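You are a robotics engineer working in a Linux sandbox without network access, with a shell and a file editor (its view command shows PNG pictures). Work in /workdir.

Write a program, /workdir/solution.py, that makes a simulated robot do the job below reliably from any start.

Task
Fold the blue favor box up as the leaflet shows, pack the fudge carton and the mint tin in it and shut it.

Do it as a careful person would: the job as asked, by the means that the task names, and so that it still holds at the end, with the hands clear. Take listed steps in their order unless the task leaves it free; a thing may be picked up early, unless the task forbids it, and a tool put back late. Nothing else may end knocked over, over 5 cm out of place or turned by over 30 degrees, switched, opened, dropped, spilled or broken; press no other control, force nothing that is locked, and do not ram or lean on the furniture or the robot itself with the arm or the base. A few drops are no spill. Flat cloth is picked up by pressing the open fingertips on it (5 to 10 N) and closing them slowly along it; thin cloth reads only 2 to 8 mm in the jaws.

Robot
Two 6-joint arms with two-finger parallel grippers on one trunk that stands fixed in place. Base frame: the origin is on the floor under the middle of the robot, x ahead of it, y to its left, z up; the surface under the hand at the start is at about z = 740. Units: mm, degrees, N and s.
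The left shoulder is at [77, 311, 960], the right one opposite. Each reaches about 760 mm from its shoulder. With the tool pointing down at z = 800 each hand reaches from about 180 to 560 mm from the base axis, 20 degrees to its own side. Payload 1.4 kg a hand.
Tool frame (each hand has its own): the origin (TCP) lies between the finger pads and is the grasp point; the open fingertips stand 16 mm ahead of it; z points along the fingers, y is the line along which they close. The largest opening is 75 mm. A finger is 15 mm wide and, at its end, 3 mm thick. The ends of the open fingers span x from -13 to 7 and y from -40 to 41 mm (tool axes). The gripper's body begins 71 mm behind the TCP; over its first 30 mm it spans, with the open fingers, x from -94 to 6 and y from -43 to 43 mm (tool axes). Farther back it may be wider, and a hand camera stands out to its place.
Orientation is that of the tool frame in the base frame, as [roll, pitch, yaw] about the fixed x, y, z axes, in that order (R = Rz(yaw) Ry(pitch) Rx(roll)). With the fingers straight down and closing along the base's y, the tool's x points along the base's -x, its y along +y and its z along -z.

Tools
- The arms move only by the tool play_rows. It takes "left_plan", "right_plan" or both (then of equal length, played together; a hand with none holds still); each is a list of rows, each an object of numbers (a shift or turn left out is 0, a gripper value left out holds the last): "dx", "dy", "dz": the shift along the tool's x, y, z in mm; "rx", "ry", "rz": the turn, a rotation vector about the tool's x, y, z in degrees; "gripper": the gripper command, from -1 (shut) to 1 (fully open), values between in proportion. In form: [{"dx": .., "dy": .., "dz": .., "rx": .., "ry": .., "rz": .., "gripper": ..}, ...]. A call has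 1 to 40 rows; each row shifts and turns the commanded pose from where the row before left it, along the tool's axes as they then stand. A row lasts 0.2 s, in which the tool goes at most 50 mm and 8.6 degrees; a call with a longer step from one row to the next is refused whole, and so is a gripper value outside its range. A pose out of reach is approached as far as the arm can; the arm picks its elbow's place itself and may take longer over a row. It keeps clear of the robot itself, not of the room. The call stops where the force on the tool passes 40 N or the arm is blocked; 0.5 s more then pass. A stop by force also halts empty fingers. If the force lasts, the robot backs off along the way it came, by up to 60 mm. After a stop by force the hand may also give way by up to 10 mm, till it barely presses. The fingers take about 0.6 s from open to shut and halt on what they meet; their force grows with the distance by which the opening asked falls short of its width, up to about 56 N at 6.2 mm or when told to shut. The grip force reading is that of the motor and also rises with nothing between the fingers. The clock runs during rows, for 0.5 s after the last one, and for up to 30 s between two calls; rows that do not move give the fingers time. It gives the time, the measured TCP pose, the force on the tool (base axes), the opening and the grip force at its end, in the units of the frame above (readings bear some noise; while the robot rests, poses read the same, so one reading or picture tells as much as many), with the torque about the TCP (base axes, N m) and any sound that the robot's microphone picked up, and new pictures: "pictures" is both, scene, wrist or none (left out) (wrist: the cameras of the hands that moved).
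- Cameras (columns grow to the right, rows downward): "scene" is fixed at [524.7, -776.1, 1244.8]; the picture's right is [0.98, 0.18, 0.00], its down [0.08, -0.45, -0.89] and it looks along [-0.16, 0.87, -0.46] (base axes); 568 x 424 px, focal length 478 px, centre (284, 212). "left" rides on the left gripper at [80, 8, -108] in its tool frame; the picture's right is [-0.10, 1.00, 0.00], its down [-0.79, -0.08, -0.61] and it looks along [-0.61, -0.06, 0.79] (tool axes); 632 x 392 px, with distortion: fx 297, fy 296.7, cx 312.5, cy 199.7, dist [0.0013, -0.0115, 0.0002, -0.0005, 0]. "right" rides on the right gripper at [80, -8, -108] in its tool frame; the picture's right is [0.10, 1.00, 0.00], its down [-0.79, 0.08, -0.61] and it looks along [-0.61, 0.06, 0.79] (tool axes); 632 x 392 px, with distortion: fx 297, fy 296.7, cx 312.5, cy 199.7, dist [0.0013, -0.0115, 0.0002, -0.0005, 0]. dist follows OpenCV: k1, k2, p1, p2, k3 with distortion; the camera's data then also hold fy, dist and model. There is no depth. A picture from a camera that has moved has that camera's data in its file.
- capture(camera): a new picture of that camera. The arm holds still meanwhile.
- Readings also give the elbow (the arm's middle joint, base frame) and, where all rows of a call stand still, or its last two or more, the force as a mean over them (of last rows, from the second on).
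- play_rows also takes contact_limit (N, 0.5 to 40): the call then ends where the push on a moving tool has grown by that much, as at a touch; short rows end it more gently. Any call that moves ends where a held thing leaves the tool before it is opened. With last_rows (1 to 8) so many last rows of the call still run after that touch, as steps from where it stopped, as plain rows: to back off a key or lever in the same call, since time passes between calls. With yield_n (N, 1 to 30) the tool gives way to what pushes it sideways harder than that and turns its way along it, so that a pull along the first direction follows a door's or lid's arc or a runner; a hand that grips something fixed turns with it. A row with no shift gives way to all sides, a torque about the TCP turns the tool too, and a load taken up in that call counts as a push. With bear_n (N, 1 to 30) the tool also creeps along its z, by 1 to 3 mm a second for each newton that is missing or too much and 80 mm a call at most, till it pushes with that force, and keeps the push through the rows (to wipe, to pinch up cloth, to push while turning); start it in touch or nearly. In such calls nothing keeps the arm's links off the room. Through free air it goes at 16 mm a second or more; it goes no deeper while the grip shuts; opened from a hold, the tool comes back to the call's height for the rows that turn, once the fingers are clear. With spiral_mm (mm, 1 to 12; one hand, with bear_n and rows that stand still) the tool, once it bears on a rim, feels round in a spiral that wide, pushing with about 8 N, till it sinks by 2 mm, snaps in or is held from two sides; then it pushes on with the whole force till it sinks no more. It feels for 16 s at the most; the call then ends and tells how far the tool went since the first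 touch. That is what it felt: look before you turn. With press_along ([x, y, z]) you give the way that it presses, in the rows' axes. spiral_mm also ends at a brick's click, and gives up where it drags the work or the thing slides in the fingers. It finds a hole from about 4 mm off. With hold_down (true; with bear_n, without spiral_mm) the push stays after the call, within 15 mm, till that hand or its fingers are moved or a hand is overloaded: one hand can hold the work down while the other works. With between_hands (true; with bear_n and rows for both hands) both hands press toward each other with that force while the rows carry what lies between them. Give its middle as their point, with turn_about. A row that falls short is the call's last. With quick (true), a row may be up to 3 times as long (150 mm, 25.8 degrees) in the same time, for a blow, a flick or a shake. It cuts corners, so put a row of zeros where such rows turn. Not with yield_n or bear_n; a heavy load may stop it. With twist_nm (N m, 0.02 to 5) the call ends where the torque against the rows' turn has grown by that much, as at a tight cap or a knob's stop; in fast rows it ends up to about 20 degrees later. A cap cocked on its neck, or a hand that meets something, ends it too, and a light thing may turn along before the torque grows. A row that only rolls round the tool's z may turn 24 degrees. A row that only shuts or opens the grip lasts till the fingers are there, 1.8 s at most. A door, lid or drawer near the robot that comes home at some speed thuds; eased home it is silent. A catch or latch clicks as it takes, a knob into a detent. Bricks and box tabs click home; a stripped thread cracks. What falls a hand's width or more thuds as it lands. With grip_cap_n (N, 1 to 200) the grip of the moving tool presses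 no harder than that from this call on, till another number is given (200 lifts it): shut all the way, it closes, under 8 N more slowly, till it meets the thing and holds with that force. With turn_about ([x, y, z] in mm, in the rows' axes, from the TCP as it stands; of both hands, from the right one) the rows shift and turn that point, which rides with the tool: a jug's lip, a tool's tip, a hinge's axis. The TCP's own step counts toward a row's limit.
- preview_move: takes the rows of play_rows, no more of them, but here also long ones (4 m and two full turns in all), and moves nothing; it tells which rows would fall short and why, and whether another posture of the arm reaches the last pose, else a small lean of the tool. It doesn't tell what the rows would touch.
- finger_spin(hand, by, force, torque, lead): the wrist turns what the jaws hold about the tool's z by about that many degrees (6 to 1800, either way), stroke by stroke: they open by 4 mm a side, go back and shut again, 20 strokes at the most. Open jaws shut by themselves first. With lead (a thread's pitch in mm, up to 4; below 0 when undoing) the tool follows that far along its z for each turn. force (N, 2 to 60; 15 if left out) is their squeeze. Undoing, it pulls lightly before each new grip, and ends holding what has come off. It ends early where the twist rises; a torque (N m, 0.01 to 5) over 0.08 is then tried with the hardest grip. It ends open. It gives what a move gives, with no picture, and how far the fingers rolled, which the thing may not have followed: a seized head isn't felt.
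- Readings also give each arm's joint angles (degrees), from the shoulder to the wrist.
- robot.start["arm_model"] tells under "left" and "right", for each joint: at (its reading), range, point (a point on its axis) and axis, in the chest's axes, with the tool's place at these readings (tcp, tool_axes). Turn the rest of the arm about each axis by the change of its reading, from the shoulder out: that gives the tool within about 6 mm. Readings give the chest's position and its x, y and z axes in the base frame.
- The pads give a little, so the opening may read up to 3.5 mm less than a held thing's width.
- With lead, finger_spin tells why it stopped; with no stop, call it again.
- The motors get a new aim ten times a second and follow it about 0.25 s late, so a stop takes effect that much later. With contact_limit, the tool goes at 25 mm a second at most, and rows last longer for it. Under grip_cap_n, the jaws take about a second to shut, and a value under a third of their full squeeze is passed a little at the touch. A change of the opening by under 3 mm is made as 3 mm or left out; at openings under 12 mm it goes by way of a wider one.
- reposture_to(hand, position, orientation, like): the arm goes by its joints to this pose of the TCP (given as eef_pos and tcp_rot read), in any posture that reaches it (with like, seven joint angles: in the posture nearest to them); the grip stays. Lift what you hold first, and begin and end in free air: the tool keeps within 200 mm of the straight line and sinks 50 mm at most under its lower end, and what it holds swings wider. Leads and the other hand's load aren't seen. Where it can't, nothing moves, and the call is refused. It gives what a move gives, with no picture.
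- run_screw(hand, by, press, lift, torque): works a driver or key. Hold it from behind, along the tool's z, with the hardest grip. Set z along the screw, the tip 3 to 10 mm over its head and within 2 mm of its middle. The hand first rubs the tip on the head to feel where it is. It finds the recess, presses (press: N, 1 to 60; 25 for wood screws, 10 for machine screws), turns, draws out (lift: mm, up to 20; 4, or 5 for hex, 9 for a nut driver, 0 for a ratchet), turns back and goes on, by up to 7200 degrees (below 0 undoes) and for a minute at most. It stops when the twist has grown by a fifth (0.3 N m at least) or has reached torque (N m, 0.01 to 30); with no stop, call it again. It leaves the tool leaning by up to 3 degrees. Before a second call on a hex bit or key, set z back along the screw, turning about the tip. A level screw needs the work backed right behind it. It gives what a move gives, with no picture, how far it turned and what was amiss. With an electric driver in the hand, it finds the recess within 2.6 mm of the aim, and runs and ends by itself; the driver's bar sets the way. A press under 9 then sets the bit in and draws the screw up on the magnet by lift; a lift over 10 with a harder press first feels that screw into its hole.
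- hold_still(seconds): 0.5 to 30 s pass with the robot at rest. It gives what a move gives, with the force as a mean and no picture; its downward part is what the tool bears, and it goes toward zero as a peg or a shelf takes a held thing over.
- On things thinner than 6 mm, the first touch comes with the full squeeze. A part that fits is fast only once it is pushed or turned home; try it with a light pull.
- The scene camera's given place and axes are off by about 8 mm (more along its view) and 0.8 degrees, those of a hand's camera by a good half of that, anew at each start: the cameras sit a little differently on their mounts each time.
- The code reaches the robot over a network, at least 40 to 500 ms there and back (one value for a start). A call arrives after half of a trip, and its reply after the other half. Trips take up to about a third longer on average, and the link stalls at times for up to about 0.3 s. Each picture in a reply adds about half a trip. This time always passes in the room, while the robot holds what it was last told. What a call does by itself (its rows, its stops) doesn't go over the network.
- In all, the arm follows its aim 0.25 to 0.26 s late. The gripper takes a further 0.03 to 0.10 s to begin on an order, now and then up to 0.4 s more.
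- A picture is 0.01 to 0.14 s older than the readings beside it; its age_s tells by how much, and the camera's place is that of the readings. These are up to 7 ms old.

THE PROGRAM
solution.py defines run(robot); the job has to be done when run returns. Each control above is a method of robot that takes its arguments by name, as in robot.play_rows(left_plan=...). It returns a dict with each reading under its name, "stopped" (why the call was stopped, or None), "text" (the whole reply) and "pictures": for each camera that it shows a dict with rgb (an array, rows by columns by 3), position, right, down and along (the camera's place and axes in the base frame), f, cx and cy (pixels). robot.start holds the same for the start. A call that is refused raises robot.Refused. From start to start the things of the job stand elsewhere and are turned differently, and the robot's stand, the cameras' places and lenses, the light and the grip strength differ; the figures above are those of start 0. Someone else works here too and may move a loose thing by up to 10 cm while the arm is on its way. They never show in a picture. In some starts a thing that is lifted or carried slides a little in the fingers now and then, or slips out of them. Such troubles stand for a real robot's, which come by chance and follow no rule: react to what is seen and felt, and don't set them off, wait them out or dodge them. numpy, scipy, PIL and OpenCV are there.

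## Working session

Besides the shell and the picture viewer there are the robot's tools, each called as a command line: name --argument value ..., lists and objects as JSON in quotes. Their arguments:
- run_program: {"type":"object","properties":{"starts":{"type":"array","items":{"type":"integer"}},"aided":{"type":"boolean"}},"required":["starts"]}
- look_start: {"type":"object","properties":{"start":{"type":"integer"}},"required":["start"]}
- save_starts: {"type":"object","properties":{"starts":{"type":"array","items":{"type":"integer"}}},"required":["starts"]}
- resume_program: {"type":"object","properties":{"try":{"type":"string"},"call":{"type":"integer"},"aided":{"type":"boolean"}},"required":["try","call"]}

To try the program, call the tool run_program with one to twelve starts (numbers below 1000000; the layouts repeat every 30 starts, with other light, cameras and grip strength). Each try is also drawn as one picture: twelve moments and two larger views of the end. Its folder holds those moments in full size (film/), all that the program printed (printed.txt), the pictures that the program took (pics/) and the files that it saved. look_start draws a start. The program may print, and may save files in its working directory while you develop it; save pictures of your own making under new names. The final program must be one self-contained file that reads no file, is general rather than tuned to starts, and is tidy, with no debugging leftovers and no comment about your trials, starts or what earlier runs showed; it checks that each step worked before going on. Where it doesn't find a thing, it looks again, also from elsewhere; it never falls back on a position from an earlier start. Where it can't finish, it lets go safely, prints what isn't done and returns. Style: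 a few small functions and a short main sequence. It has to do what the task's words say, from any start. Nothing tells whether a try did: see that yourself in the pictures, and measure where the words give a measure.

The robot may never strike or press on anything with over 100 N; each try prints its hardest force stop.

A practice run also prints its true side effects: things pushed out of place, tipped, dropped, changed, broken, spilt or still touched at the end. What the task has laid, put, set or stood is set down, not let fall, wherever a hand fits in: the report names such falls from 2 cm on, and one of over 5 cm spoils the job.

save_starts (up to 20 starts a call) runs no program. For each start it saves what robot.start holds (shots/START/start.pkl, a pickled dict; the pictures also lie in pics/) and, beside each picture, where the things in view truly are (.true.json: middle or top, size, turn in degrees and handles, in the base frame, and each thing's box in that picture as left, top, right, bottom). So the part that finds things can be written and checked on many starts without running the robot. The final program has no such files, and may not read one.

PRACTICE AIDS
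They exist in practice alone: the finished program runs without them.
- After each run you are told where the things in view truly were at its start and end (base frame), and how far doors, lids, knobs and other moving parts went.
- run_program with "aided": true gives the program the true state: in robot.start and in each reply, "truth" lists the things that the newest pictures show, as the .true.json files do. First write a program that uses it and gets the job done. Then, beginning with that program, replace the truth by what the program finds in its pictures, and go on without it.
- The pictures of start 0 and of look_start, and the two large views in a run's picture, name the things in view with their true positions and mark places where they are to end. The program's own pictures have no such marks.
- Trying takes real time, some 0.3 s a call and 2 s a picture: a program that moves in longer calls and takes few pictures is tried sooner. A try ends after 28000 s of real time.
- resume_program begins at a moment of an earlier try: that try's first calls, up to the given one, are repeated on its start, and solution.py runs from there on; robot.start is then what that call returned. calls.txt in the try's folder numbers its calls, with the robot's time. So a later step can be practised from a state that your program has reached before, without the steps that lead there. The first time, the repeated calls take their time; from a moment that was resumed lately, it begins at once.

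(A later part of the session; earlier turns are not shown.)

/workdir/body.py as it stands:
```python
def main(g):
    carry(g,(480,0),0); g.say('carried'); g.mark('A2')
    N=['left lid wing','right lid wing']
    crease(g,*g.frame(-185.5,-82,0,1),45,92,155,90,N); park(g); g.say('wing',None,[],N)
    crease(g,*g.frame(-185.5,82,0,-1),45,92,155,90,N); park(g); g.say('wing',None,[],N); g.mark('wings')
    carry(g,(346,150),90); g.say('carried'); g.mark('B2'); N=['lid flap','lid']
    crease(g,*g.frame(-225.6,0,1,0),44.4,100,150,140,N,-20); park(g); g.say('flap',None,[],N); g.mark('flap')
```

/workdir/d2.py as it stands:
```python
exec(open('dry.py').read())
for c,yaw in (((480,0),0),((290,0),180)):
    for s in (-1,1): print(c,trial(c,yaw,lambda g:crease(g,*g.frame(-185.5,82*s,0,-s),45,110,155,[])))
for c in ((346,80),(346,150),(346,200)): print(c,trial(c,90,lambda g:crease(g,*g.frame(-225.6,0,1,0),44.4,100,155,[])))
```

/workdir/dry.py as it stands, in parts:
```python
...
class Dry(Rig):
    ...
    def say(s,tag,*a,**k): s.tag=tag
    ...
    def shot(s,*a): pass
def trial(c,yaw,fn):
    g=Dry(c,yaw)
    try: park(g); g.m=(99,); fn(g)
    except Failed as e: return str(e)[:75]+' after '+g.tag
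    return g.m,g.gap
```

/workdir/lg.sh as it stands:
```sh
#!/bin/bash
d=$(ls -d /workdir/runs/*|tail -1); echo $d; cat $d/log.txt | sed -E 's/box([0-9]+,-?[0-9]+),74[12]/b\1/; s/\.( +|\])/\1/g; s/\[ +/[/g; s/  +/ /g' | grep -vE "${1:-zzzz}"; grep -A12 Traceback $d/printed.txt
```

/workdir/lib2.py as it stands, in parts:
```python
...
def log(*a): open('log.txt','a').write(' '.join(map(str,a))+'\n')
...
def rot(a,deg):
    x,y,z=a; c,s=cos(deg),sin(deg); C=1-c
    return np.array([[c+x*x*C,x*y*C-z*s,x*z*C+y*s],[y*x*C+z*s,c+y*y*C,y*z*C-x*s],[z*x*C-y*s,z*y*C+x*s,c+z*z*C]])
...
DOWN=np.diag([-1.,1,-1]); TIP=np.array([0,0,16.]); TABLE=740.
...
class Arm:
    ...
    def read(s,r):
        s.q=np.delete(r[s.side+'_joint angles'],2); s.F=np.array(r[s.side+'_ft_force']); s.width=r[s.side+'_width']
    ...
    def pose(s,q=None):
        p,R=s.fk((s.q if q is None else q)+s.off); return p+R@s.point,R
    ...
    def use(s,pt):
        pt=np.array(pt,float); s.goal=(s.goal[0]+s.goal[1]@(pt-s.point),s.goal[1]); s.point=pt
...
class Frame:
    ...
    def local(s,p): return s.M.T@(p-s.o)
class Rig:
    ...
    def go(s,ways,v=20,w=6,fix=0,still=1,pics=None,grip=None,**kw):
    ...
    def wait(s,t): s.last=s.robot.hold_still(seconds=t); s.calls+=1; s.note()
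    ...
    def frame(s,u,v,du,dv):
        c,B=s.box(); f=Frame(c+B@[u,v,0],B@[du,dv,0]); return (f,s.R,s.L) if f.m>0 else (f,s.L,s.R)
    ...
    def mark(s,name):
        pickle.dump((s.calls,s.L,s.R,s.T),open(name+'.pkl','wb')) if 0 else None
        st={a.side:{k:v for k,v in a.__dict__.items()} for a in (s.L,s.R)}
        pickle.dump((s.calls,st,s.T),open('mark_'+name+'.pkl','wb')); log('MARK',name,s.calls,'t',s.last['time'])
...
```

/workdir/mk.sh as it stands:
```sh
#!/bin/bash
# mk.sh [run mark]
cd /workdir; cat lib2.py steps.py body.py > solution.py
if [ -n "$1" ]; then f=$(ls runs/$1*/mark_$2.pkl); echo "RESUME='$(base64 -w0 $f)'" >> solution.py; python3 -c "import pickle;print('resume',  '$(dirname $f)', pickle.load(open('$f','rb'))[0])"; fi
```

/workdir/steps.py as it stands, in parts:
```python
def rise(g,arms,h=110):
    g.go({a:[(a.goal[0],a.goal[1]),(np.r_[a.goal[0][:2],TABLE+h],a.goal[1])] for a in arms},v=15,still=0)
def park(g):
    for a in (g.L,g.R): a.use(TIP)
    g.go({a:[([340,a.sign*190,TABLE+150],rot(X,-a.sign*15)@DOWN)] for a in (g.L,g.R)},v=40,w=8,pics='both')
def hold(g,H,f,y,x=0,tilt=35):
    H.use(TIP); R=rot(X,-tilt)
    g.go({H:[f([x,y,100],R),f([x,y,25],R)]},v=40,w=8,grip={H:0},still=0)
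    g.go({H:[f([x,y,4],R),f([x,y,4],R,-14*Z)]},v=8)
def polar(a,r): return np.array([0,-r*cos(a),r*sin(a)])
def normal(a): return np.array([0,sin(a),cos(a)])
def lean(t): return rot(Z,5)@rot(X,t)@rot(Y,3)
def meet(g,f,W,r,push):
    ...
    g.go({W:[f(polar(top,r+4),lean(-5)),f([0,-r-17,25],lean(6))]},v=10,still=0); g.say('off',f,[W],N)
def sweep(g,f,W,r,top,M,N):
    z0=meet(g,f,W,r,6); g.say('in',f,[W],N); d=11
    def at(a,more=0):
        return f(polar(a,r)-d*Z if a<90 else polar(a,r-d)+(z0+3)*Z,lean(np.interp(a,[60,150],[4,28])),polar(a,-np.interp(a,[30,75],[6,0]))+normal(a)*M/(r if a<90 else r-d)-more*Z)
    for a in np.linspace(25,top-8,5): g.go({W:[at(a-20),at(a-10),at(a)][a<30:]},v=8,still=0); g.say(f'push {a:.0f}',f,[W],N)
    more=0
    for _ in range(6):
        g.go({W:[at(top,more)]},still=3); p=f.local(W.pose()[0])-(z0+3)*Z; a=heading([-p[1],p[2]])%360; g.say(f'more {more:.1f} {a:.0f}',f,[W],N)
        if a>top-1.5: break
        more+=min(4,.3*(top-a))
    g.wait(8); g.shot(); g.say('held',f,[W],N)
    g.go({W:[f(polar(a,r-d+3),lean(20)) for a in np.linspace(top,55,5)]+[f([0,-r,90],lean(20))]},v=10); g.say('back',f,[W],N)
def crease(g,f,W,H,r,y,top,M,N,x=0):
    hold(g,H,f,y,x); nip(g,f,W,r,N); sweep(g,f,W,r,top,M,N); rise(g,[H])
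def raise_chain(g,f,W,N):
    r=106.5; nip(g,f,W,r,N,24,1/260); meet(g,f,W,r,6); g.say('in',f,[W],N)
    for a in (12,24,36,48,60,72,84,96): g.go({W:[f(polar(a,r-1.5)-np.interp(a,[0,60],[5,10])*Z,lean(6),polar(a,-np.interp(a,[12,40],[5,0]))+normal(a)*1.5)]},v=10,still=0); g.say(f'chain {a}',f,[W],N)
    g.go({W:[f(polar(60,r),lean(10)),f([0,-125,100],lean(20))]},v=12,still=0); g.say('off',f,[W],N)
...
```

```bash
cd /workdir && ./lg.sh
```

```text
/workdir/runs/047_start0
carry left (6, np.float64(8.58058112149911))
width 2.1
carry left (9, np.float64(13.565780992340091))
width 2.1
carried b480,4,0,0
MARK A2 182 t 397.3
z0 -2.0
in r[-4 -35 -1] g[-45 0] E[7 3] b480,4,0,0 llw=0 rlw=0
nip r[-5 -28 21] g[-36 26] E[10 3] b480,4,0,0 llw=31 rlw=0
off r[-2 -66 22] g[-62 25] E[0 3] b480,4,0,0 llw=12 rlw=0
z0 -2.1
in r[-6 -36 -1] g[-45 0] E[4 2] b480,4,0,0 llw=9 rlw=0
Traceback (most recent call last):
  File "solution.py", line 161, in run
    try: main(g)
         ~~~~^^^
  File "solution.py", line 254, in main
    crease(g,*g.frame(-185.5,-82,0,1),45,92,155,90,N); park(g); g.say('wing',None,[],N)
    ~~~~~~^^^^^^^^^^^^^^^^^^^^^^^^^^^^^^^^^^^^^^^^^^^
  File "solution.py", line 198, in crease
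    hold(g,H,f,y,x); nip(g,f,W,r,N); sweep(g,f,W,r,top,M,N); rise(g,[H])
```

```bash
cd /workdir && sed -i 's/\[a<30:\]/[int(a<30):]/' steps.py && sed -i "s/    carry(g,(480,0),0); g.say('carried'); g.mark('A2')/    pass/" body.py && sed -i 's/45,110,155,\[\]/45,92,155,90,[]/; s/44.4,100,155,\[\]/44.4,100,150,140,[],-20/' d2.py && python3 d2.py && ./mk.sh 047 A2
```

```text
(480, 0) ((35, 'right', 4, ''), (41, 'in'))
(480, 0) ((35, 'left', 4, ''), (42, 'in'))
(290, 0) ((9, 'left', 4, 'in'), (41, 'in'))
(290, 0) ((9, 'right', 4, 'in'), (41, 'in'))
(346, 80) ((34, 'right', 4, ''), (46, 'in'))
(346, 150) ((34, 'right', 4, ''), (47, 'in'))
(346, 200) ((29, 'right', 4, 'in'), (47, 'in'))
resume runs/047_start0 182
```

resume_program --try "runs/047_start0" --call 182 --aided true

```text
start 0: the program ran to its end; ended at 573 s after 80 calls; force stops 0; side effects: none; picture: runs/048_start0/film.png
truly, at the start (base frame, mm): blue favor box middle [403.0, -22.0, 741.0], turned 106.0 degrees; fudge carton middle [449.0, 230.0, 749.0], turned -125.0 degrees; blue favor box inside top [401.0, -22.0, 743.0], turned 106.0 degrees; mint tin middle [407.0, -253.0, 749.0], turned -165.0 degrees; blue favor box left lid wing middle [264.0, -165.0, 741.0], turned to 0.0 degrees (shut 90.0, open 0.0); blue favor box left back ear middle [349.0, -153.0, 741.0], turned to 0.0 degrees (shut 90.0, open 0.0); blue favor box lid middle [240.0, -67.0, 741.0], turned to -0.0 degrees (shut 90.0, open 0.0); blue favor box back wall middle [319.0, -45.0, 741.0], turned to -0.0 degrees (shut 90.0, open 0.0); blue favor box left side middle [433.0, -130.0, 741.0], turned to -0.0 degrees (shut 90.0, open 0.0); blue favor box lid flap middle [165.0, -88.0, 741.0],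 turned to -0.0 degrees (shut 90.0, open 0.0); blue favor box right lid wing middle [210.0, 29.0, 741.0], turned to 0.0 degrees (shut 90.0, open 0.0); blue favor box left front ear middle [517.0, -106.0, 741.0], turned to -0.0 degrees (shut 90.0, open 0.0); blue favor box right back ear middle [289.0, 63.0, 741.0], turned to 0.0 degrees (shut 90.0, open 0.0); blue favor box front wall middle [487.0, 1.0, 741.0], turned to -0.0 degrees (shut 90.0, open 0.0); blue favor box right side middle [373.0, 86.0, 741.0], turned to -0.0 degrees (shut 90.0, open 0.0); blue favor box wall top middle [515.0, 9.0, 741.0], turned to -0.0 degrees (shut 90.0, open 0.0)
truly, at the end (base frame, mm): blue favor box middle [338.0, 154.0, 742.0], turned -179.0 degrees; fudge carton middle [424.0, 273.0, 749.0], turned 177.0 degrees; blue favor box inside top [338.0, 153.0, 743.0], turned -179.0 degrees; mint tin middle [407.0, -253.0, 749.0], turned -165.0 degrees; blue favor box wall top middle [337.0, 213.0, 793.0], turned to 83.1 degrees (shut 90.0, open 0.0); blue favor box inner wall middle [337.0, 209.0, 768.0], turned to 96.0 degrees (shut 90.0, open 0.0); blue favor box front wall middle [337.0, 216.0, 767.0], turned to 89.5 degrees (shut 90.0, open 0.0); blue favor box left front ear middle [393.0, 214.0, 766.0], turned to 89.6 degrees (shut 90.0, open 0.0); blue favor box right front ear middle [280.0, 212.0, 767.0], turned to 89.6 degrees (shut 90.0, open 0.0); blue favor box left side middle [424.0, 156.0, 767.0], turned to 91.4 degrees (shut 90.0, open 0.0); blue favor box right side middle [252.0, 153.0, 767.0], turned to 90.2 degrees (shut 90.0, open 0.0); blue favor box left back ear middle [397.0, 96.0, 766.0], turned to 87.3 degrees (shut 90.0, open 0.0); blue favor box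 right back ear middle [281.0, 93.0, 767.0], turned to 86.5 degrees (shut 90.0, open 0.0); blue favor box lid flap middle [343.0, -92.0, 742.0], turned to 0.3 degrees (shut 90.0, open 0.0); blue favor box back wall middle [340.0, 67.0, 742.0], turned to -0.1 degrees (shut 90.0, open 0.0); blue favor box right lid wing middle [261.0, -19.0, 760.0], turned to 94.6 degrees (shut 90.0, open 0.0)
truly, parts that move: blue favor box left lid wing turns from 90 (shut) to 0 (open) degrees: 0 at the start, 0 to 161.8 on the way, 96.2 at the end; blue favor box left back ear turns from 90 (shut) to 0 (open) degrees: 0 at the start, 0 to 87.7 on the way, 87.3 at the end; blue favor box lid turns from 90 (shut) to 0 (open) degrees: -0 at the start, -0 to 0.8 on the way, 0.1 at the end; blue favor box back wall turns from 90 (shut) to 0 (open) degrees: -0 at the start, -1.1 to 0.3 on the way, -0.1 at the end; blue favor box left side turns from 90 (shut) to 0 (open) degrees: -0 at the start, -0 to 91.5 on the way, 91.4 at the end; blue favor box lid flap turns from 90 (shut) to 0 (open) degrees: -0 at the start, -0 to 6.1 on the way, 0.3 at the end; blue favor box right lid wing turns from 90 (shut) to 0 (open) degrees: 0 at the start, 0 to 159.1 on the way, 94.6 at the end; blue favor box left front ear turns from 90 (shut) to 0 (open) degrees: -0 at the start, -0 to 89.6 on the way, 89.6 at the end
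```

```bash
cd /workdir && ./lg.sh
```

```text
/workdir/runs/048_start0
z0 -2.0
in r[-5 -36 -1] g[-45 0] E[7 3] b480,4,0,0 llw=0 rlw=0
nip r[-6 -28 22] g[-36 26] E[10 2] b480,4,0,0 llw=32 rlw=0
off r[-2 -66 22] g[-62 25] E[0 3] b480,4,0,0 llw=12 rlw=0
z0 -2.1
in r[-6 -36 -1] g[-45 0] E[4 1] b480,4,0,0 llw=9 rlw=0
push 25 r[-5 -35 4] g[-41 8] E[5 3] b480,4,0,0 llw=14 rlw=0
push 56 r[-5 -31 17] g[-25 26] E[3 5] b480,4,0,0 llw=32 rlw=0
push 86 r[-6 -19 29] g[-3 34] E[4 3] b480,4,0,0 llw=54 rlw=0
push 116 r[-5 6 30] g[15 31] E[3 1] b480,4,0,0 llw=92 rlw=0
push 147 r[-4 23 16] g[29 19] E[1 1] b480,4,0,0 llw=143 rlw=0
more 0.0 162 r[-4 27 9] g[31 15] E[1 0] b480,4,0,0 llw=160 rlw=0
held r[-4 27 9] g[31 15] E[0 0] b480,4,0,0 llw=162 rlw=0
back r[-3 -44 86] g[-45 90] E[-2 5] b480,4,0,0 llw=96 rlw=0
wing b480,4,0,0 llw=96 rlw=0
z0 -0.6
in l[-2 -38 1] g[-45 0] E[9 -3] b480,5,0,0 llw=96 rlw=0
nip l[-2 -25 28] g[-36 26] E[10 -3] b481,1,-1,0 llw=96 rlw=41
off l[-2 -65 25] g[-62 25] E[0 1] b481,1,-1,0 llw=96 rlw=17
z0 -0.3
in l[-3 -36 1] g[-45 0] E[5 -4] b481,1,-1,0 llw=96 rlw=12
push 25 l[-2 -35 7] g[-41 8] E[5 -3] b481,1,-1,0 llw=96 rlw=18
push 56 l[-3 -27 22] g[-25 26] E[3 1] b481,1,-1,0 llw=96 rlw=41
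push 86 l[-3 -12 34] g[-3 34] E[4 -1] b481,1,-1,0 llw=96 rlw=67
push 116 l[-2 9 35] g[15 33] E[4 -3] b481,1,-1,0 llw=96 rlw=101
push 147 l[-2 29 19] g[29 21] E[1 -0] b481,1,-1,0 llw=96 rlw=148
more 0.0 159 l[-2 32 15] g[31 17] E[0 -1] b481,1,-1,0 llw=96 rlw=158
held l[-2 32 15] g[31 17] E[0 -0] b481,1,-1,0 llw=96 rlw=159
back l[0 -46 91] g[-45 90] E[1 -1] b481,1,-1,0 llw=96 rlw=95
wing b480,1,-1,0 llw=96 rlw=95
MARK wings 222 t 487.7
carry left (8, np.float64(12.929129998095766))
width 2.0
carry left (9, np.float64(45.0772203959897))
width 2.0
carried b339,154,-269,0
MARK B2 242 t 528.1
z0 -2.5
in r[3 -35 -0] g[-44 0] E[8 -2] b339,154,-269,0 lf=-0 l=0
nip r[22 48 33] g[-36 26] E[-1 -2] b338,155,-269,0 lf=-0 l=0
off r[3 -57 27] g[-61 25] E[-1 -1] b338,155,-269,0 lf=-0 l=0
z0 -2.0
in r[2 -36 -0] g[-44 0] E[5 -4] b338,155,-269,0 lf=-0 l=0
push 25 r[3 -36 6] g[-40 8] E[6 1] b338,155,-269,0 lf=6 l=0
push 54 r[11 6 29] g[-26 25] E[-1 -0] b338,155,-269,0 lf=0 l=0
push 84 r[11 20 41] g[-5 33] E[-0 -2] b338,155,-269,0 lf=0 l=0
push 113 r[8 36 39] g[13 32] E[-0 -2] b338,155,-269,0 lf=0 l=0
push 142 r[3 37 21] g[26 22] E[0 -2] b338,155,-269,0 lf=0 l=0
more 0.0 158 r[4 38 16] g[29 18] E[-0 -3] b338,155,-269,0 lf=0 l=0
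held r[4 38 16] g[29 18] E[-0 -3] b338,155,-269,0 lf=0 l=0
back r[2 -42 92] g[-44 90] E[1 -4] b338,155,-269,0 lf=0 l=0
flap b338,154,-269,0 lf=0 l=0
MARK flap 262 t 572.9
```

```bash
cd /workdir && cat > body.py <<'E'
def main(g):
    f,W,H=g.frame(-225.6,0,1,0); r=44.4; hold(g,H,f,100,-20); W.use(f.S@[-6,-22,16])
    g.go({W:[f([0,-r-17,100],lean(6))]},v=40,w=8,grip={W:44},still=0)
    for tx,ty,tz,down,push in ((6,3,5,2,10),(6,3,5,7,10),(0,3,5,7,10),(-6,3,5,7,10),(-12,3,5,7,10),(0,0,0,7,10),(0,8,10,7,10),(0,-8,10,7,10),(0,8,-10,7,10),(0,-8,-10,7,10),(0,3,5,7,6),(0,3,5,7,13),(0,3,5,12,10)):
        f=g.frame(-225.6,0,1,0)[0]; R=rot(Z,tz)@rot(X,tx)@rot(Y,ty); W.use(f.S@[-2,-22*np.sign(tx+.1),16]); off=22*(1-np.sign(tx+.1))*Y
        W.use(f.S@[-2,-22,16])
        g.go({W:[f([0,-r-12,20],R),f([0,-r-12,0],R,-2*Z)]},v=10); z0=f.local(W.pose()[0])
        g.go({W:[f([0,-r+5,0],R,[0,2,-2]),f([0,-r+5,0],R,[0,push*.7,-down]),f([0,-r+5,0],R,[0,push,-down])]},v=5); p=f.local(W.pose()[0])
        g.go({W:[f([0,-r+6,p[2]+8],R,[0,push,2])]},v=10,still=0); A=[]
        for _ in range(6):
            A.append(f"{g.T['lid flap']['now']:.1f}/{f.local(W.pose()[0])[2]:.0f}")
            if f.local(W.pose()[0])[1]>-20: break
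            g.wait(.5)
        log((tx,ty,tz,down,push),f'z0 {z0[2]:.1f} in {p[1]:.1f},{p[2]:.1f}',*A,g.T['box']['centre'][:2])
        g.go({W:[f([0,-r-12,20],R)]},v=30,still=0)
E
./mk.sh 048 B2
```

```text
resume runs/048_start0 242
```

resume_program --try "runs/048_start0" --call 242 --aided true

```text
start 0: the program ran to its end; ended at 650 s after 79 calls; force stops 0; side effects: fv box lid is still touched; fv box left back ear is still touched; picture: runs/049_start0/film.png
truly, at the start (base frame, mm): blue favor box middle [403.0, -22.0, 741.0], turned 106.0 degrees; fudge carton middle [449.0, 230.0, 749.0], turned -125.0 degrees; blue favor box inside top [401.0, -22.0, 743.0], turned 106.0 degrees; mint tin middle [407.0, -253.0, 749.0], turned -165.0 degrees; blue favor box left lid wing middle [264.0, -165.0, 741.0], turned to 0.0 degrees (shut 90.0, open 0.0); blue favor box left back ear middle [349.0, -153.0, 741.0], turned to 0.0 degrees (shut 90.0, open 0.0); blue favor box lid middle [240.0, -67.0, 741.0], turned to -0.0 degrees (shut 90.0, open 0.0); blue favor box back wall middle [319.0, -45.0, 741.0], turned to -0.0 degrees (shut 90.0, open 0.0); blue favor box left side middle [433.0, -130.0, 741.0], turned to -0.0 degrees (shut 90.0, open 0.0); blue favor box lid flap middle [165.0, -88.0, 741.0], turned to -0.0 degrees (shut 90.0, open 0.0); blue favor box right lid wing middle [210.0, 29.0, 741.0], turned to 0.0 degrees (shut 90.0, open 0.0); blue favor box left front ear middle [517.0, -106.0, 741.0], turned to -0.0 degrees (shut 90.0, open 0.0); blue favor box right back ear middle [289.0, 63.0, 741.0], turned to 0.0 degrees (shut 90.0, open 0.0); blue favor box front wall middle [487.0, 1.0, 741.0], turned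 to -0.0 degrees (shut 90.0, open 0.0); blue favor box right side middle [373.0, 86.0, 741.0], turned to -0.0 degrees (shut 90.0, open 0.0); blue favor box wall top middle [515.0, 9.0, 741.0], turned to -0.0 degrees (shut 90.0, open 0.0)
truly, at the end (base frame, mm): blue favor box middle [331.0, 159.0, 742.0], turned -176.0 degrees; fudge carton middle [424.0, 273.0, 749.0], turned 177.0 degrees; blue favor box inside top [331.0, 158.0, 743.0], turned -176.0 degrees; mint tin middle [407.0, -253.0, 749.0], turned -165.0 degrees; blue favor box lid flap middle [350.0, -87.0, 741.0], turned to -0.0 degrees (shut 90.0, open 0.0); blue favor box back wall middle [338.0, 72.0, 741.0], turned to -0.1 degrees (shut 90.0, open 0.0); blue favor box lid middle [344.0, -9.0, 741.0], turned to 0.1 degrees (shut 90.0, open 0.0); blue favor box right back ear middle [278.0, 95.0, 767.0], turned to 86.4 degrees (shut 90.0, open 0.0); blue favor box right lid wing middle [264.0, -18.0, 760.0], turned to 94.5 degrees (shut 90.0, open 0.0); blue favor box left back ear middle [393.0, 103.0, 766.0], turned to 83.9 degrees (shut 90.0, open 0.0); blue favor box left lid wing middle [424.0, -6.0, 760.0], turned to 96.1 degrees (shut 90.0, open 0.0); blue favor box right side middle [245.0, 153.0, 767.0], turned to 90.1 degrees (shut 90.0, open 0.0); blue favor box left side middle [417.0, 166.0, 767.0], turned to 91.2 degrees (shut 90.0, open 0.0); blue favor box inner wall middle [327.0, 214.0, 768.0], turned to 96.0 degrees (shut 90.0, open 0.0); blue favor box front wall middle [326.0, 221.0, 767.0], turned to 89.5 degrees (shut 90.0, open 0.0); blue favor box wall top middle [327.0, 218.0, 793.0], turned to 83.1 degrees (shut 90.0, open 0.0)
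truly, parts that move: blue favor box left lid wing turns from 90 (shut) to 0 (open) degrees: 0 at the start, 0 to 161.8 on the way, 96.1 at the end; blue favor box left back ear turns from 90 (shut) to 0 (open) degrees: 0 at the start, 0 to 88 on the way, 83.9 at the end; blue favor box lid turns from 90 (shut) to 0 (open) degrees: -0 at the start, -0 to 0.5 on the way, 0.1 at the end; blue favor box back wall turns from 90 (shut) to 0 (open) degrees: -0 at the start, -0.4 to 0.3 on the way, -0.1 at the end; blue favor box left side turns from 90 (shut) to 0 (open) degrees: -0 at the start, -0 to 91.5 on the way, 91.2 at the end; blue favor box lid flap turns from 90 (shut) to 0 (open) degrees: -0 at the start, -0.1 to 14.3 on the way, -0 at the end; blue favor box right lid wing turns from 90 (shut) to 0 (open) degrees: 0 at the start, 0 to 159.1 on the way, 94.5 at the end; blue favor box left front ear turns from 90 (shut) to 0 (open) degrees: -0 at the start, -0 to 89.6 on the way, 89.6 at the end
```

```bash
cd /workdir && ./lg.sh
```

```text
/workdir/runs/049_start0
(6, 3, 5, 2, 10) z0 -2.3 in -35.6,-1.0 8.5/8 8.8/8 9.0/8 9.2/9 9.3/9 9.4/9 [337.0, 156.0]
(6, 3, 5, 7, 10) z0 -2.3 in -36.7,-1.9 9.7/9 10.0/9 10.1/9 10.2/9 10.2/9 10.3/9 [336.0, 156.0]
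(0, 3, 5, 7, 10) z0 -1.6 in -35.3,-0.0 -0.0/25 [336.0, 156.0]
(-6, 3, 5, 7, 10) z0 3.3 in 0.3,0.7 0.0/20 [336.0, 156.0]
(-12, 3, 5, 7, 10) z0 6.9 in -37.1,7.2 0.1/26 [336.0, 156.0]
(0, 0, 0, 7, 10) z0 -0.9 in -34.7,-0.6 1.0/30 [336.0, 156.0]
(0, 8, 10, 7, 10) z0 -1.1 in -35.4,-0.3 -0.1/14 [336.0, 156.0]
(0, -8, 10, 7, 10) z0 0.6 in -33.6,1.5 -0.0/30 [336.0, 156.0]
(0, 8, -10, 7, 10) z0 -1.2 in -35.2,-0.3 -0.0/25 [336.0, 156.0]
(0, -8, -10, 7, 10) z0 0.5 in -35.9,1.5 -0.0/34 [336.0, 156.0]
(0, 3, 5, 7, 6) z0 -1.3 in -36.7,-1.0 0.3/14 [336.0, 156.0]
(0, 3, 5, 7, 13) z0 -2.4 in -33.9,-0.3 13.0/11 13.5/11 13.7/11 13.9/11 14.1/12 14.2/12 [331.0, 159.0]
(0, 3, 5, 12, 10) z0 -2.4 in -35.5,-1.7 8.5/7 8.9/8 9.2/8 9.5/8 9.8/8 10.0/9 [331.0, 159.0]
```

```bash
cd /workdir && cat > body.py <<'E'
def main(g):
    f,W,H=g.frame(-225.6,0,1,0); r=44.4; hold(g,H,f,100,-20); W.use(f.S@[-2,-37.5,16])
    g.go({W:[f([0,-r-17,100],lean(6))]},v=40,w=8,grip={W:75},still=0)
    for tx,ty,tz,down,push in ((3,3,5,7,9),(6,3,5,7,9),(9,3,5,7,9),(12,3,5,7,9),(16,3,5,7,9),(6,0,0,7,9),(6,-4,5,7,9),(6,8,5,7,9),(6,-4,-5,7,9),(6,3,-5,7,9),(6,3,12,7,9),(6,3,5,7,7),(6,3,5,7,5),(6,3,5,2,7),(9,0,0,7,7),(6,0,0,7,7),(6,0,0,7,5)):
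        f=g.frame(-225.6,0,1,0)[0]; R=rot(Z,tz)@rot(X,tx)@rot(Y,ty)
        g.go({W:[f([0,-r-12,20],R),f([0,-r-12,0],R,-2*Z)]},v=10); z0=f.local(W.pose()[0])
        g.go({W:[f([0,-r+5,0],R,[0,2,-2]),f([0,-r+5,0],R,[0,push*.7,-down]),f([0,-r+5,0],R,[0,push,-down])]},v=5); p=f.local(W.pose()[0])
        g.go({W:[f([0,-r+6,p[2]+9],R,[0,push,2.5])]},v=10,still=0); A=[]
        for _ in range(2):
            A.append(f"{g.T['lid flap']['now']:.1f}/{f.local(W.pose()[0])[2]:.0f}")
            if f.local(W.pose()[0])[1]>-20: break
            g.wait(1.5)
        log((tx,ty,tz,down,push),f'z0 {z0[2]:.1f} in {p[1]:.1f},{p[2]:.1f}',*A,g.T['box']['centre'][:2])
        g.go({W:[f([0,-r-12,20],R)]},v=30,still=0)
E
./mk.sh 048 B2
```

```text
resume runs/048_start0 242
```

resume_program --try "runs/048_start0" --call 242 --aided true

```text
start 0: the program ran to its end; ended at 714 s after 103 calls; force stops 0; side effects: fv box lid is still touched; fv box left back ear is still touched; picture: runs/050_start0/film.png
truly, at the start (base frame, mm): blue favor box middle [403.0, -22.0, 741.0], turned 106.0 degrees; fudge carton middle [449.0, 230.0, 749.0], turned -125.0 degrees; blue favor box inside top [401.0, -22.0, 743.0], turned 106.0 degrees; mint tin middle [407.0, -253.0, 749.0], turned -165.0 degrees; blue favor box left lid wing middle [264.0, -165.0, 741.0], turned to 0.0 degrees (shut 90.0, open 0.0); blue favor box left back ear middle [349.0, -153.0, 741.0], turned to 0.0 degrees (shut 90.0, open 0.0); blue favor box lid middle [240.0, -67.0, 741.0], turned to -0.0 degrees (shut 90.0, open 0.0); blue favor box back wall middle [319.0, -45.0, 741.0], turned to -0.0 degrees (shut 90.0, open 0.0); blue favor box left side middle [433.0, -130.0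, 741.0], turned to -0.0 degrees (shut 90.0, open 0.0); blue favor box lid flap middle [165.0, -88.0, 741.0], turned to -0.0 degrees (shut 90.0, open 0.0); blue favor box right lid wing middle [210.0, 29.0, 741.0], turned to 0.0 degrees (shut 90.0, open 0.0); blue favor box left front ear middle [517.0, -106.0, 741.0], turned to -0.0 degrees (shut 90.0, open 0.0); blue favor box right back ear middle [289.0, 63.0, 741.0], turned to 0.0 degrees (shut 90.0, open 0.0); blue favor box front wall middle [487.0, 1.0, 741.0], turned to -0.0 degrees (shut 90.0, open 0.0); blue favor box right side middle [373.0, 86.0, 741.0], turned to -0.0 degrees (shut 90.0, open 0.0); blue favor box wall top middle [515.0, 9.0, 741.0], turned to -0.0 degrees (shut 90.0, open 0.0)
truly, at the end (base frame, mm): blue favor box middle [335.0, 157.0, 742.0], turned -178.0 degrees; fudge carton middle [424.0, 273.0, 749.0], turned 177.0 degrees; blue favor box inside top [335.0, 155.0, 743.0], turned -178.0 degrees; mint tin middle [407.0, -253.0, 749.0], turned -165.0 degrees; blue favor box back wall middle [339.0, 70.0, 741.0], turned to -0.1 degrees (shut 90.0, open 0.0); blue favor box lid flap middle [345.0, -90.0, 742.0], turned to 0.1 degrees (shut 90.0, open 0.0); blue favor box lid middle [342.0, -12.0, 741.0], turned to 0.1 degrees (shut 90.0, open 0.0); blue favor box right back ear middle [280.0, 95.0, 767.0], turned to 86.3 degrees (shut 90.0, open 0.0); blue favor box right lid wing middle [262.0, -18.0, 760.0], turned to 94.5 degrees (shut 90.0, open 0.0); blue favor box left back ear middle [395.0, 100.0, 766.0], turned to 87.6 degrees (shut 90.0, open 0.0); blue favor box left lid wing middle [422.0, -12.0, 760.0], turned to 96.0 degrees (shut 90.0, open 0.0); blue favor box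 right side middle [249.0, 153.0, 767.0], turned to 90.0 degrees (shut 90.0, open 0.0); blue favor box left side middle [421.0, 160.0, 767.0], turned to 91.2 degrees (shut 90.0, open 0.0); blue favor box inner wall middle [333.0, 212.0, 768.0], turned to 96.0 degrees (shut 90.0, open 0.0); blue favor box front wall middle [333.0, 219.0, 767.0], turned to 89.5 degrees (shut 90.0, open 0.0); blue favor box wall top middle [333.0, 215.0, 793.0], turned to 83.1 degrees (shut 90.0, open 0.0)
truly, parts that move: blue favor box left lid wing turns from 90 (shut) to 0 (open) degrees: 0 at the start, 0 to 96.2 on the way, 96 at the end; blue favor box left back ear turns from 90 (shut) to 0 (open) degrees: 0 at the start, 0 to 88.3 on the way, 87.6 at the end; blue favor box lid turns from 90 (shut) to 0 (open) degrees: -0 at the start, -0 to 1.8 on the way, 0.1 at the end; blue favor box back wall turns from 90 (shut) to 0 (open) degrees: -0 at the start, -0.1 to -0 on the way, -0.1 at the end; blue favor box left side turns from 90 (shut) to 0 (open) degrees: -0 at the start, -0 to 91.4 on the way, 91.2 at the end; blue favor box lid flap turns from 90 (shut) to 0 (open) degrees: -0 at the start, -0.1 to 11.4 on the way, 0.1 at the end; blue favor box right lid wing turns from 90 (shut) to 0 (open) degrees: 0 at the start, 0 to 94.6 on the way, 94.5 at the end; blue favor box left front ear turns from 90 (shut) to 0 (open) degrees: -0 at the start, -0 to 89.6 on the way, 89.6 at the end
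```

```bash
cd /workdir && ./lg.sh
```

```text
/workdir/runs/050_start0
(3, 3, 5, 7, 9) z0 -1.9 in -36.4,-1.8 8.4/10 8.8/11 [338.0, 155.0]
(6, 3, 5, 7, 9) z0 -1.7 in -35.9,-1.2 10.3/10 10.4/10 [338.0, 155.0]
(9, 3, 5, 7, 9) z0 -1.9 in -35.9,-1.0 11.1/12 11.2/12 [338.0, 155.0]
(12, 3, 5, 7, 9) z0 -1.7 in -36.2,-1.2 10.3/10 10.5/11 [337.0, 156.0]
(16, 3, 5, 7, 9) z0 -1.6 in -37.2,-1.2 10.7/11 10.9/12 [337.0, 156.0]
(6, 0, 0, 7, 9) z0 -2.3 in -35.4,-1.2 10.3/11 10.3/11 [337.0, 156.0]
(6, -4, 5, 7, 9) z0 -1.3 in -34.9,-0.7 9.9/12 9.9/12 [336.0, 156.0]
(6, 8, 5, 7, 9) z0 -1.8 in -36.7,-1.6 11.0/11 11.2/11 [336.0, 157.0]
(6, -4, -5, 7, 9) z0 -1.2 in -36.0,-0.0 10.1/11 10.1/11 [336.0, 157.0]
(6, 3, -5, 7, 9) z0 -1.9 in 6.7,1.8 0.0/28 [336.0, 157.0]
(6, 3, 12, 7, 9) z0 -1.2 in -36.5,-1.5 11.2/10 11.2/11 [336.0, 157.0]
(6, 3, 5, 7, 7) z0 -1.9 in -36.8,-1.4 9.4/11 9.4/11 [336.0, 157.0]
(6, 3, 5, 7, 5) z0 -1.8 in -37.3,-1.9 8.6/10 8.6/11 [336.0, 157.0]
(6, 3, 5, 2, 7) z0 -2.1 in -36.1,-1.2 10.4/12 10.4/13 [336.0, 157.0]
(9, 0, 0, 7, 7) z0 -1.3 in -37.1,-1.9 8.4/10 8.4/10 [336.0, 157.0]
(6, 0, 0, 7, 7) z0 -0.4 in -36.7,-2.0 8.7/9 8.7/10 [335.0, 157.0]
(6, 0, 0, 7, 5) z0 -0.7 in -37.5,-2.1 8.0/9 8.0/10 [335.0, 157.0]
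```

```bash
cd /workdir && python3 - <<'E'
s=open('steps.py').read()
a=s.index("def lean("); b=s.index("def sweep(")
s=s[:a]+'''def lean(t): return rot(Z,7)@rot(X,t)@rot(Y,3)
def meet(g,f,W,r,push,down=2):
    g.go({W:[f([0,-r-15,20],lean(9)),f([0,-r-15,0],lean(9),-2*Z)]},v=10); z0=f.local(W.pose()[0])[2]
    g.go({W:[f([0,-r+2,0],lean(9),[0,2,-2]),f([0,-r+2,0],lean(9),[0,push*.7,-down]),f([0,-r+2,0],lean(9),[0,push,-down])]},v=5); return z0
def nip(g,f,W,r,N,top=34,curl=0,lift=3):
    W.use(f.S@[-2,-37.5,16])
    g.go({W:[f([0,-r-15,100],lean(9))]},v=40,w=8,grip={W:75},still=0)
    meet(g,f,W,r,8,7); g.say('in',f,[W],N)
    g.go({W:[f(polar(a,r-2-curl*a*a),lean(9-a*.35),polar(a,-8)+lift*normal(a)) for a in np.linspace(top/4,top,4)]},v=10,still=8); g.say('nip',f,[W],N)
    W.use(f.S@[-2,-22,16]); p=W.goal[0]
    g.go({W:[(p+f.M@polar(top,4),W.goal[1]),f([0,-r-30,25],lean(9),O,44)]},v=10,still=0); g.say('off',f,[W],N)
'''+s[b:]
s=s.replace("nip(g,f,W,r,N); sweep","nip(g,f,W,r,N,lift=M/r); sweep").replace("nip(g,f,W,r,N,24,1/260)","nip(g,f,W,r,N,24,1/260,1.5)")
s+='''def raise_back(g,f,W,N):
    r=165.6; nip(g,f,W,r,N,25,1/500,1); meet(g,f,W,r,4); g.say('in',f,[W],N)
    for a in (20,40,60,80,92): g.go({W:[f(polar(x,r-1.5)-np.interp(x,[0,30],[5,16])*Z,lean(9+x/8),polar(x,-np.interp(x,[12,40],[4,0]))+normal(x)) for x in (a-10,a)]},v=10,still=0); g.say(f'chain {a}',f,[W],N)
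    g.wait(6); g.shot(); g.say('held',f,[W],N)
    g.go({W:[f(polar(x,r)-12*Z,lean(20)) for x in (75,60,45)]+[f([0,-150,190],lean(20))]},v=12,still=0); g.say('off',f,[W],N)
def lid_at(th,la,s,out=1.5): return 1.5*Z+polar(th,51)+polar(th+la,s)-out*normal(th+la)
def shut(g,f,W,N):
    W.use(TIP); R=rot(X,25)
    g.go({W:[f([0,-160,190],R),f(lid_at(38,0,95,12),R)]},v=20,grip={W:0})
    for th,la,F in ((60,2,(.3,0)),(78,8,(.7,-.5)),(87,15,(.9,-1)),(88,30,(.8,-1.5)),(88,45,(.5,-2)),(87,60,(.3,-2)),(87,72,(0,-2)),(88,82,(0,-3)),(90,90,(1,-5)),(90,90,(3,-12))):
        g.go({W:[f(lid_at(th,la,95),R,np.r_[0,F])]},v=8,still=2); g.say(f'shut {th} {la}',f,[W],N)
    g.wait(8); g.shot(); g.say('held',f,[W],N)
    g.go({W:[f(lid_at(90,90,95),R)]}); g.say('light',f,[W],N); g.go({W:[f(lid_at(90,90,95,12),R)]},v=3); g.say('up',f,[W],N); rise(g,[W],200)
'''
open('steps.py','w').write(s)
open('body.py','w').write('''def main(g):
    N=['lid flap','lid']
    crease(g,*g.frame(-225.6,0,1,0),44.4,100,174,140,N,-20); park(g); g.say('flap',None,[],N); g.mark('flap')
    N=['back wall','lid','lid flap','left lid wing','left back ear']
    f,W,H=g.frame(-61.5,0,1,0); hold(g,H,f,48,0,32); raise_back(g,f,W,N); rise(g,[H]); g.go({H:[([300,H.sign*380,TABLE+150],DOWN)]},v=40,w=8); g.mark('raised')
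    f,W,H=g.frame(-61.5,0,1,0); shut(g,f,W,N); g.say('end',None,[],N)
''')
E
cat > d3.py <<'E'
import sys
exec(open('dry.py').read()); exec(open('body.py').read()); Dry.mark=lambda s,n:None
print(trial((float(sys.argv[1]),float(sys.argv[2])),float(sys.argv[3]),main))
E
python3 d3.py 339 154 91 && ./mk.sh 048 B2
```

```text
IK right [338. 187. 940.] 16 [52. 67. 14. 81. 75. 54.] after up
resume runs/048_start0 242
```

```bash
cd /workdir && sed -i 's/g.say(.up.,f,\[W\],N); rise(g,\[W\],200)/g.say("up",f,[W],N); g.go({W:[f([0,-120,200],R)]})/' steps.py && python3 d3.py 339 154 91 && ./mk.sh 048 B2
```

```text
((19, 'right', 4, 'chain 80'), (51, 'chain 80'))
resume runs/048_start0 242
```

resume_program --try "runs/048_start0" --call 242 --aided true

```text
start 0: the program ran to its end; ended at 659 s after 55 calls; force stops 0; side effects: none; picture: runs/051_start0/film.png
truly, at the start (base frame, mm): blue favor box middle [403.0, -22.0, 741.0], turned 106.0 degrees; fudge carton middle [449.0, 230.0, 749.0], turned -125.0 degrees; blue favor box inside top [401.0, -22.0, 743.0], turned 106.0 degrees; mint tin middle [407.0, -253.0, 749.0], turned -165.0 degrees; blue favor box left lid wing middle [264.0, -165.0, 741.0], turned to 0.0 degrees (shut 90.0, open 0.0); blue favor box left back ear middle [349.0, -153.0, 741.0], turned to 0.0 degrees (shut 90.0, open 0.0); blue favor box lid middle [240.0, -67.0, 741.0], turned to -0.0 degrees (shut 90.0, open 0.0); blue favor box back wall middle [319.0, -45.0, 741.0], turned to -0.0 degrees (shut 90.0, open 0.0); blue favor box left side middle [433.0, -130.0, 741.0], turned to -0.0 degrees (shut 90.0, open 0.0); blue favor box lid flap middle [165.0, -88.0, 741.0], turned to -0.0 degrees (shut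 90.0, open 0.0); blue favor box right lid wing middle [210.0, 29.0, 741.0], turned to 0.0 degrees (shut 90.0, open 0.0); blue favor box left front ear middle [517.0, -106.0, 741.0], turned to -0.0 degrees (shut 90.0, open 0.0); blue favor box right back ear middle [289.0, 63.0, 741.0], turned to 0.0 degrees (shut 90.0, open 0.0); blue favor box front wall middle [487.0, 1.0, 741.0], turned to -0.0 degrees (shut 90.0, open 0.0); blue favor box right side middle [373.0, 86.0, 741.0], turned to -0.0 degrees (shut 90.0, open 0.0); blue favor box wall top middle [515.0, 9.0, 741.0], turned to -0.0 degrees (shut 90.0, open 0.0)
truly, at the end (base frame, mm): blue favor box middle [341.0, 156.0, 741.0], turned -180.0 degrees; fudge carton middle [424.0, 273.0, 749.0], turned 177.0 degrees; blue favor box inside top [341.0, 154.0, 743.0], turned -180.0 degrees; mint tin middle [407.0, -253.0, 749.0], turned -165.0 degrees; blue favor box wall top middle [340.0, 214.0, 793.0], turned to 83.1 degrees (shut 90.0, open 0.0); blue favor box left lid wing middle [422.0, -16.0, 760.0], turned to 96.1 degrees (shut 90.0, open 0.0); blue favor box front wall middle [340.0, 218.0, 767.0], turned to 89.5 degrees (shut 90.0, open 0.0); blue favor box right lid wing middle [261.0, -17.0, 760.0], turned to 94.6 degrees (shut 90.0, open 0.0); blue favor box lid middle [342.0, -14.0, 742.0], turned to -0.1 degrees (shut 90.0, open 0.0); blue favor box inner wall middle [340.0, 210.0, 768.0], turned to 96.1 degrees (shut 90.0, open 0.0); blue favor box lid flap middle [342.0, -91.0, 741.0], turned to 0.0 degrees (shut 90.0, open 0.0); blue favor box left front ear middle [398.0, 214.0, 768.0], turned to 89.9 degrees (shut 90.0, open 0.0); blue favor box left back ear middle [400.0, 97.0, 768.0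], turned to 87.2 degrees (shut 90.0, open 0.0); blue favor box right back ear middle [283.0, 95.0, 767.0], turned to 86.4 degrees (shut 90.0, open 0.0); blue favor box back wall middle [341.0, 68.0, 742.0], turned to 0.0 degrees (shut 90.0, open 0.0); blue favor box right side middle [254.0, 155.0, 767.0], turned to 90.2 degrees (shut 90.0, open 0.0)
truly, parts that move: blue favor box left lid wing turns from 90 (shut) to 0 (open) degrees: 0 at the start, 0 to 96.2 on the way, 96.1 at the end; blue favor box left back ear turns from 90 (shut) to 0 (open) degrees: 0 at the start, 0 to 89.1 on the way, 87.2 at the end; blue favor box lid turns from 90 (shut) to 0 (open) degrees: -0 at the start, -0.1 to 4.9 on the way, -0.1 at the end; blue favor box back wall turns from 90 (shut) to 0 (open) degrees: -0 at the start, -0.2 to 0.1 on the way, 0 at the end; blue favor box left side turns from 90 (shut) to 0 (open) degrees: -0 at the start, -0 to 91.4 on the way, 88.7 at the end; blue favor box lid flap turns from 90 (shut) to 0 (open) degrees: -0 at the start, -0.1 to 14 on the way, 0 at the end; blue favor box right lid wing turns from 90 (shut) to 0 (open) degrees: 0 at the start, 0 to 94.6 on the way, 94.6 at the end; blue favor box left front ear turns from 90 (shut) to 0 (open) degrees: -0 at the start, -0 to 89.9 on the way, 89.9 at the end
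```

```bash
cd /workdir && ./lg.sh
```

```text
/workdir/runs/051_start0
in r[3 -37 -2] g[-42 0] E[7 -6] b339,154,-269,0 lf=-0 l=0
nip r[3 -33 22] g[-35 24] E[8 1] b338,154,-269,0 lf=14 l=5
off r[3 -69 24] g[-74 25] E[-1 0] b338,155,-269,0 lf=0 l=0
in r[-1 -37 -0] g[-42 0] E[5 -5] b338,155,-269,0 lf=-0 l=0
push 25 r[9 -3 17] g[-40 8] E[1 -1] b338,155,-269,0 lf=0 l=0
push 60 r[9 7 31] g[-22 28] E[-1 -1] b338,155,-269,0 lf=0 l=0
push 96 r[10 30 42] g[3 34] E[0 -2] b338,155,-269,0 lf=0 l=0
push 131 r[3 38 28] g[22 26] E[-1 -1] b338,155,-269,0 lf=0 l=0
push 166 r[-3 38 2] g[32 9] E[-2 -0] b338,155,-269,0 lf=0 l=0
more 0.0 180 r[-3 38 1] g[33 4] E[-2 -1] b338,155,-269,0 lf=0 l=0
held r[-3 38 1] g[33 4] E[-2 -2] b338,155,-269,0 lf=0 l=0
back r[3 -41 92] g[-44 90] E[0 -3] b338,155,-269,0 lf=0 l=0
flap b338,155,-269,0 lf=0 l=0
MARK flap 262 t 574.9
in r[-0 -150 1] g[-164 0] E[6 -7] b339,156,-270,0 bw=0 l=-0 lf=0 llw=96 lbe=87
nip r[12 -90 72] g[-147 69] E[-1 -2] b340,156,-270,0 bw=0 l=-0 lf=0 llw=96 lbe=87
off r[4 -190 28] g[-196 25] E[-1 -2] b340,156,-270,0 bw=0 l=-0 lf=0 llw=96 lbe=87
in r[-0 -139 5] g[-164 0] E[0 -3] b340,156,-270,0 bw=0 l=-0 lf=0 llw=96 lbe=87
chain 20 r[6 -129 51] g[-154 44] E[-1 -0] b340,156,-270,0 bw=0 l=-0 lf=0 llw=96 lbe=87
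chain 40 r[3 -117 97] g[-126 89] E[-0 -2] b340,156,-270,0 bw=0 l=-0 lf=0 llw=96 lbe=87
chain 60 r[2 -72 132] g[-82 126] E[-0 -2] b340,156,-270,0 bw=0 l=-0 lf=0 llw=96 lbe=87
chain 80 r[2 -18 153] g[-28 146] E[-1 -1] b340,156,-270,0 bw=0 l=-0 lf=0 llw=96 lbe=87
chain 92 r[3 16 155] g[6 148] E[0 -2] b340,156,-270,0 bw=0 l=-0 lf=0 llw=96 lbe=87
held r[2 15 155] g[6 148] E[0 -3] b340,156,-270,0 bw=0 l=-0 lf=0 llw=96 lbe=87
off r[4 -150 194] g[-150 190] E[1 -5] b341,156,-270,0 bw=0 l=-0 lf=0 llw=96 lbe=87
MARK raised 281 t 621.7
shut 60 2 r[2 -68 132] g[-71 129] E[1 -3] b341,156,-270,0 bw=0 l=-0 lf=0 llw=96 lbe=87
shut 78 8 r[2 -14 148] g[-19 146] E[1 -2] b341,156,-270,0 bw=0 l=-0 lf=0 llw=96 lbe=87
shut 87 15 r[-0 18 148] g[16 146] E[0 -2] b341,156,-270,0 bw=0 l=-0 lf=0 llw=96 lbe=87
shut 88 30 r[1 43 136] g[41 137] E[0 -2] b341,156,-270,0 bw=0 l=-0 lf=0 llw=96 lbe=87
shut 88 45 r[-1 61 118] g[62 123] E[-0 -1] b341,156,-270,0 bw=0 l=-0 lf=0 llw=96 lbe=87
shut 87 60 r[2 74 99] g[76 105] E[0 -2] b341,156,-270,0 bw=0 l=-0 lf=0 llw=96 lbe=87
shut 87 72 r[3 84 82] g[85 88] E[1 -3] b341,156,-270,0 bw=0 l=-0 lf=0 llw=96 lbe=87
shut 88 82 r[1 85 61] g[92 70] E[0 -2] b341,156,-270,0 bw=0 l=-0 lf=0 llw=96 lbe=87
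shut 90 90 r[-1 89 37] g[95 54] E[-0 -2] b341,156,-270,0 bw=0 l=-0 lf=0 llw=96 lbe=87
shut 90 90 r[-3 81 14] g[95 54] E[-0 -3] b341,156,-270,0 bw=0 l=-0 lf=0 llw=96 lbe=87
held r[-4 80 10] g[95 54] E[-0 -3] b341,156,-270,0 bw=0 l=-0 lf=0 llw=96 lbe=87
light r[-2 88 20] g[95 54] E[-2 6] b341,156,-270,0 bw=0 l=-0 lf=0 llw=96 lbe=87
up r[7 100 82] g[95 64] E[-0 0] b341,156,-270,0 bw=0 l=-0 lf=0 llw=96 lbe=87
end b341,156,-270,0 bw=0 l=-0 lf=0 llw=96 lbe=87
```

```bash
cd /workdir && python3 - <<'E'
s=open('steps.py').read()
s=s.replace("def meet(g,f,W,r,push,down=2)","def meet(g,f,W,r,push,down=6)")
s=s.replace("-more*Z)\n","-more*Z,np.interp(a,[90,130],[44,24]))\n")
open('steps.py','w').write(s)
E
cat > d2.py <<'E'
exec(open('dry.py').read())
for y,xw,x in ((70,0,-20),(70,25,-45),(70,35,-65),(70,-35,45),(78,25,-45)): print(y,xw,x,trial((339,154),90,lambda g:crease(g,*g.frame(-225.6,-xw,1,0),44.4,y,174,140,[],x)))
E
python3 d2.py; grep -n "W.use" steps.py
```

```text
70 0 -20 ((34, 'right', 4, ''), (25, 'in'))
70 25 -45 ((32, 'right', 4, ''), (18, 'in'))
70 35 -65 ((31, 'right', 4, ''), (19, 'in'))
70 -35 45 ((35, 'right', 4, ''), (28, 'in'))
78 25 -45 ((32, 'right', 4, ''), (27, 'in'))
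17:    W.use(f.S@[-2,-37.5,16])
21:    W.use(f.S@[-2,-22,16]); p=W.goal[0]
61:    W.use(TIP); h=np.array([sx*87.5,sy*58,35]); r=46 if sx>0 else 40
71:    W.use(TIP); top=np.array([0,0,52.75])
96:    W.use(TIP); R=rot(X,25)
```

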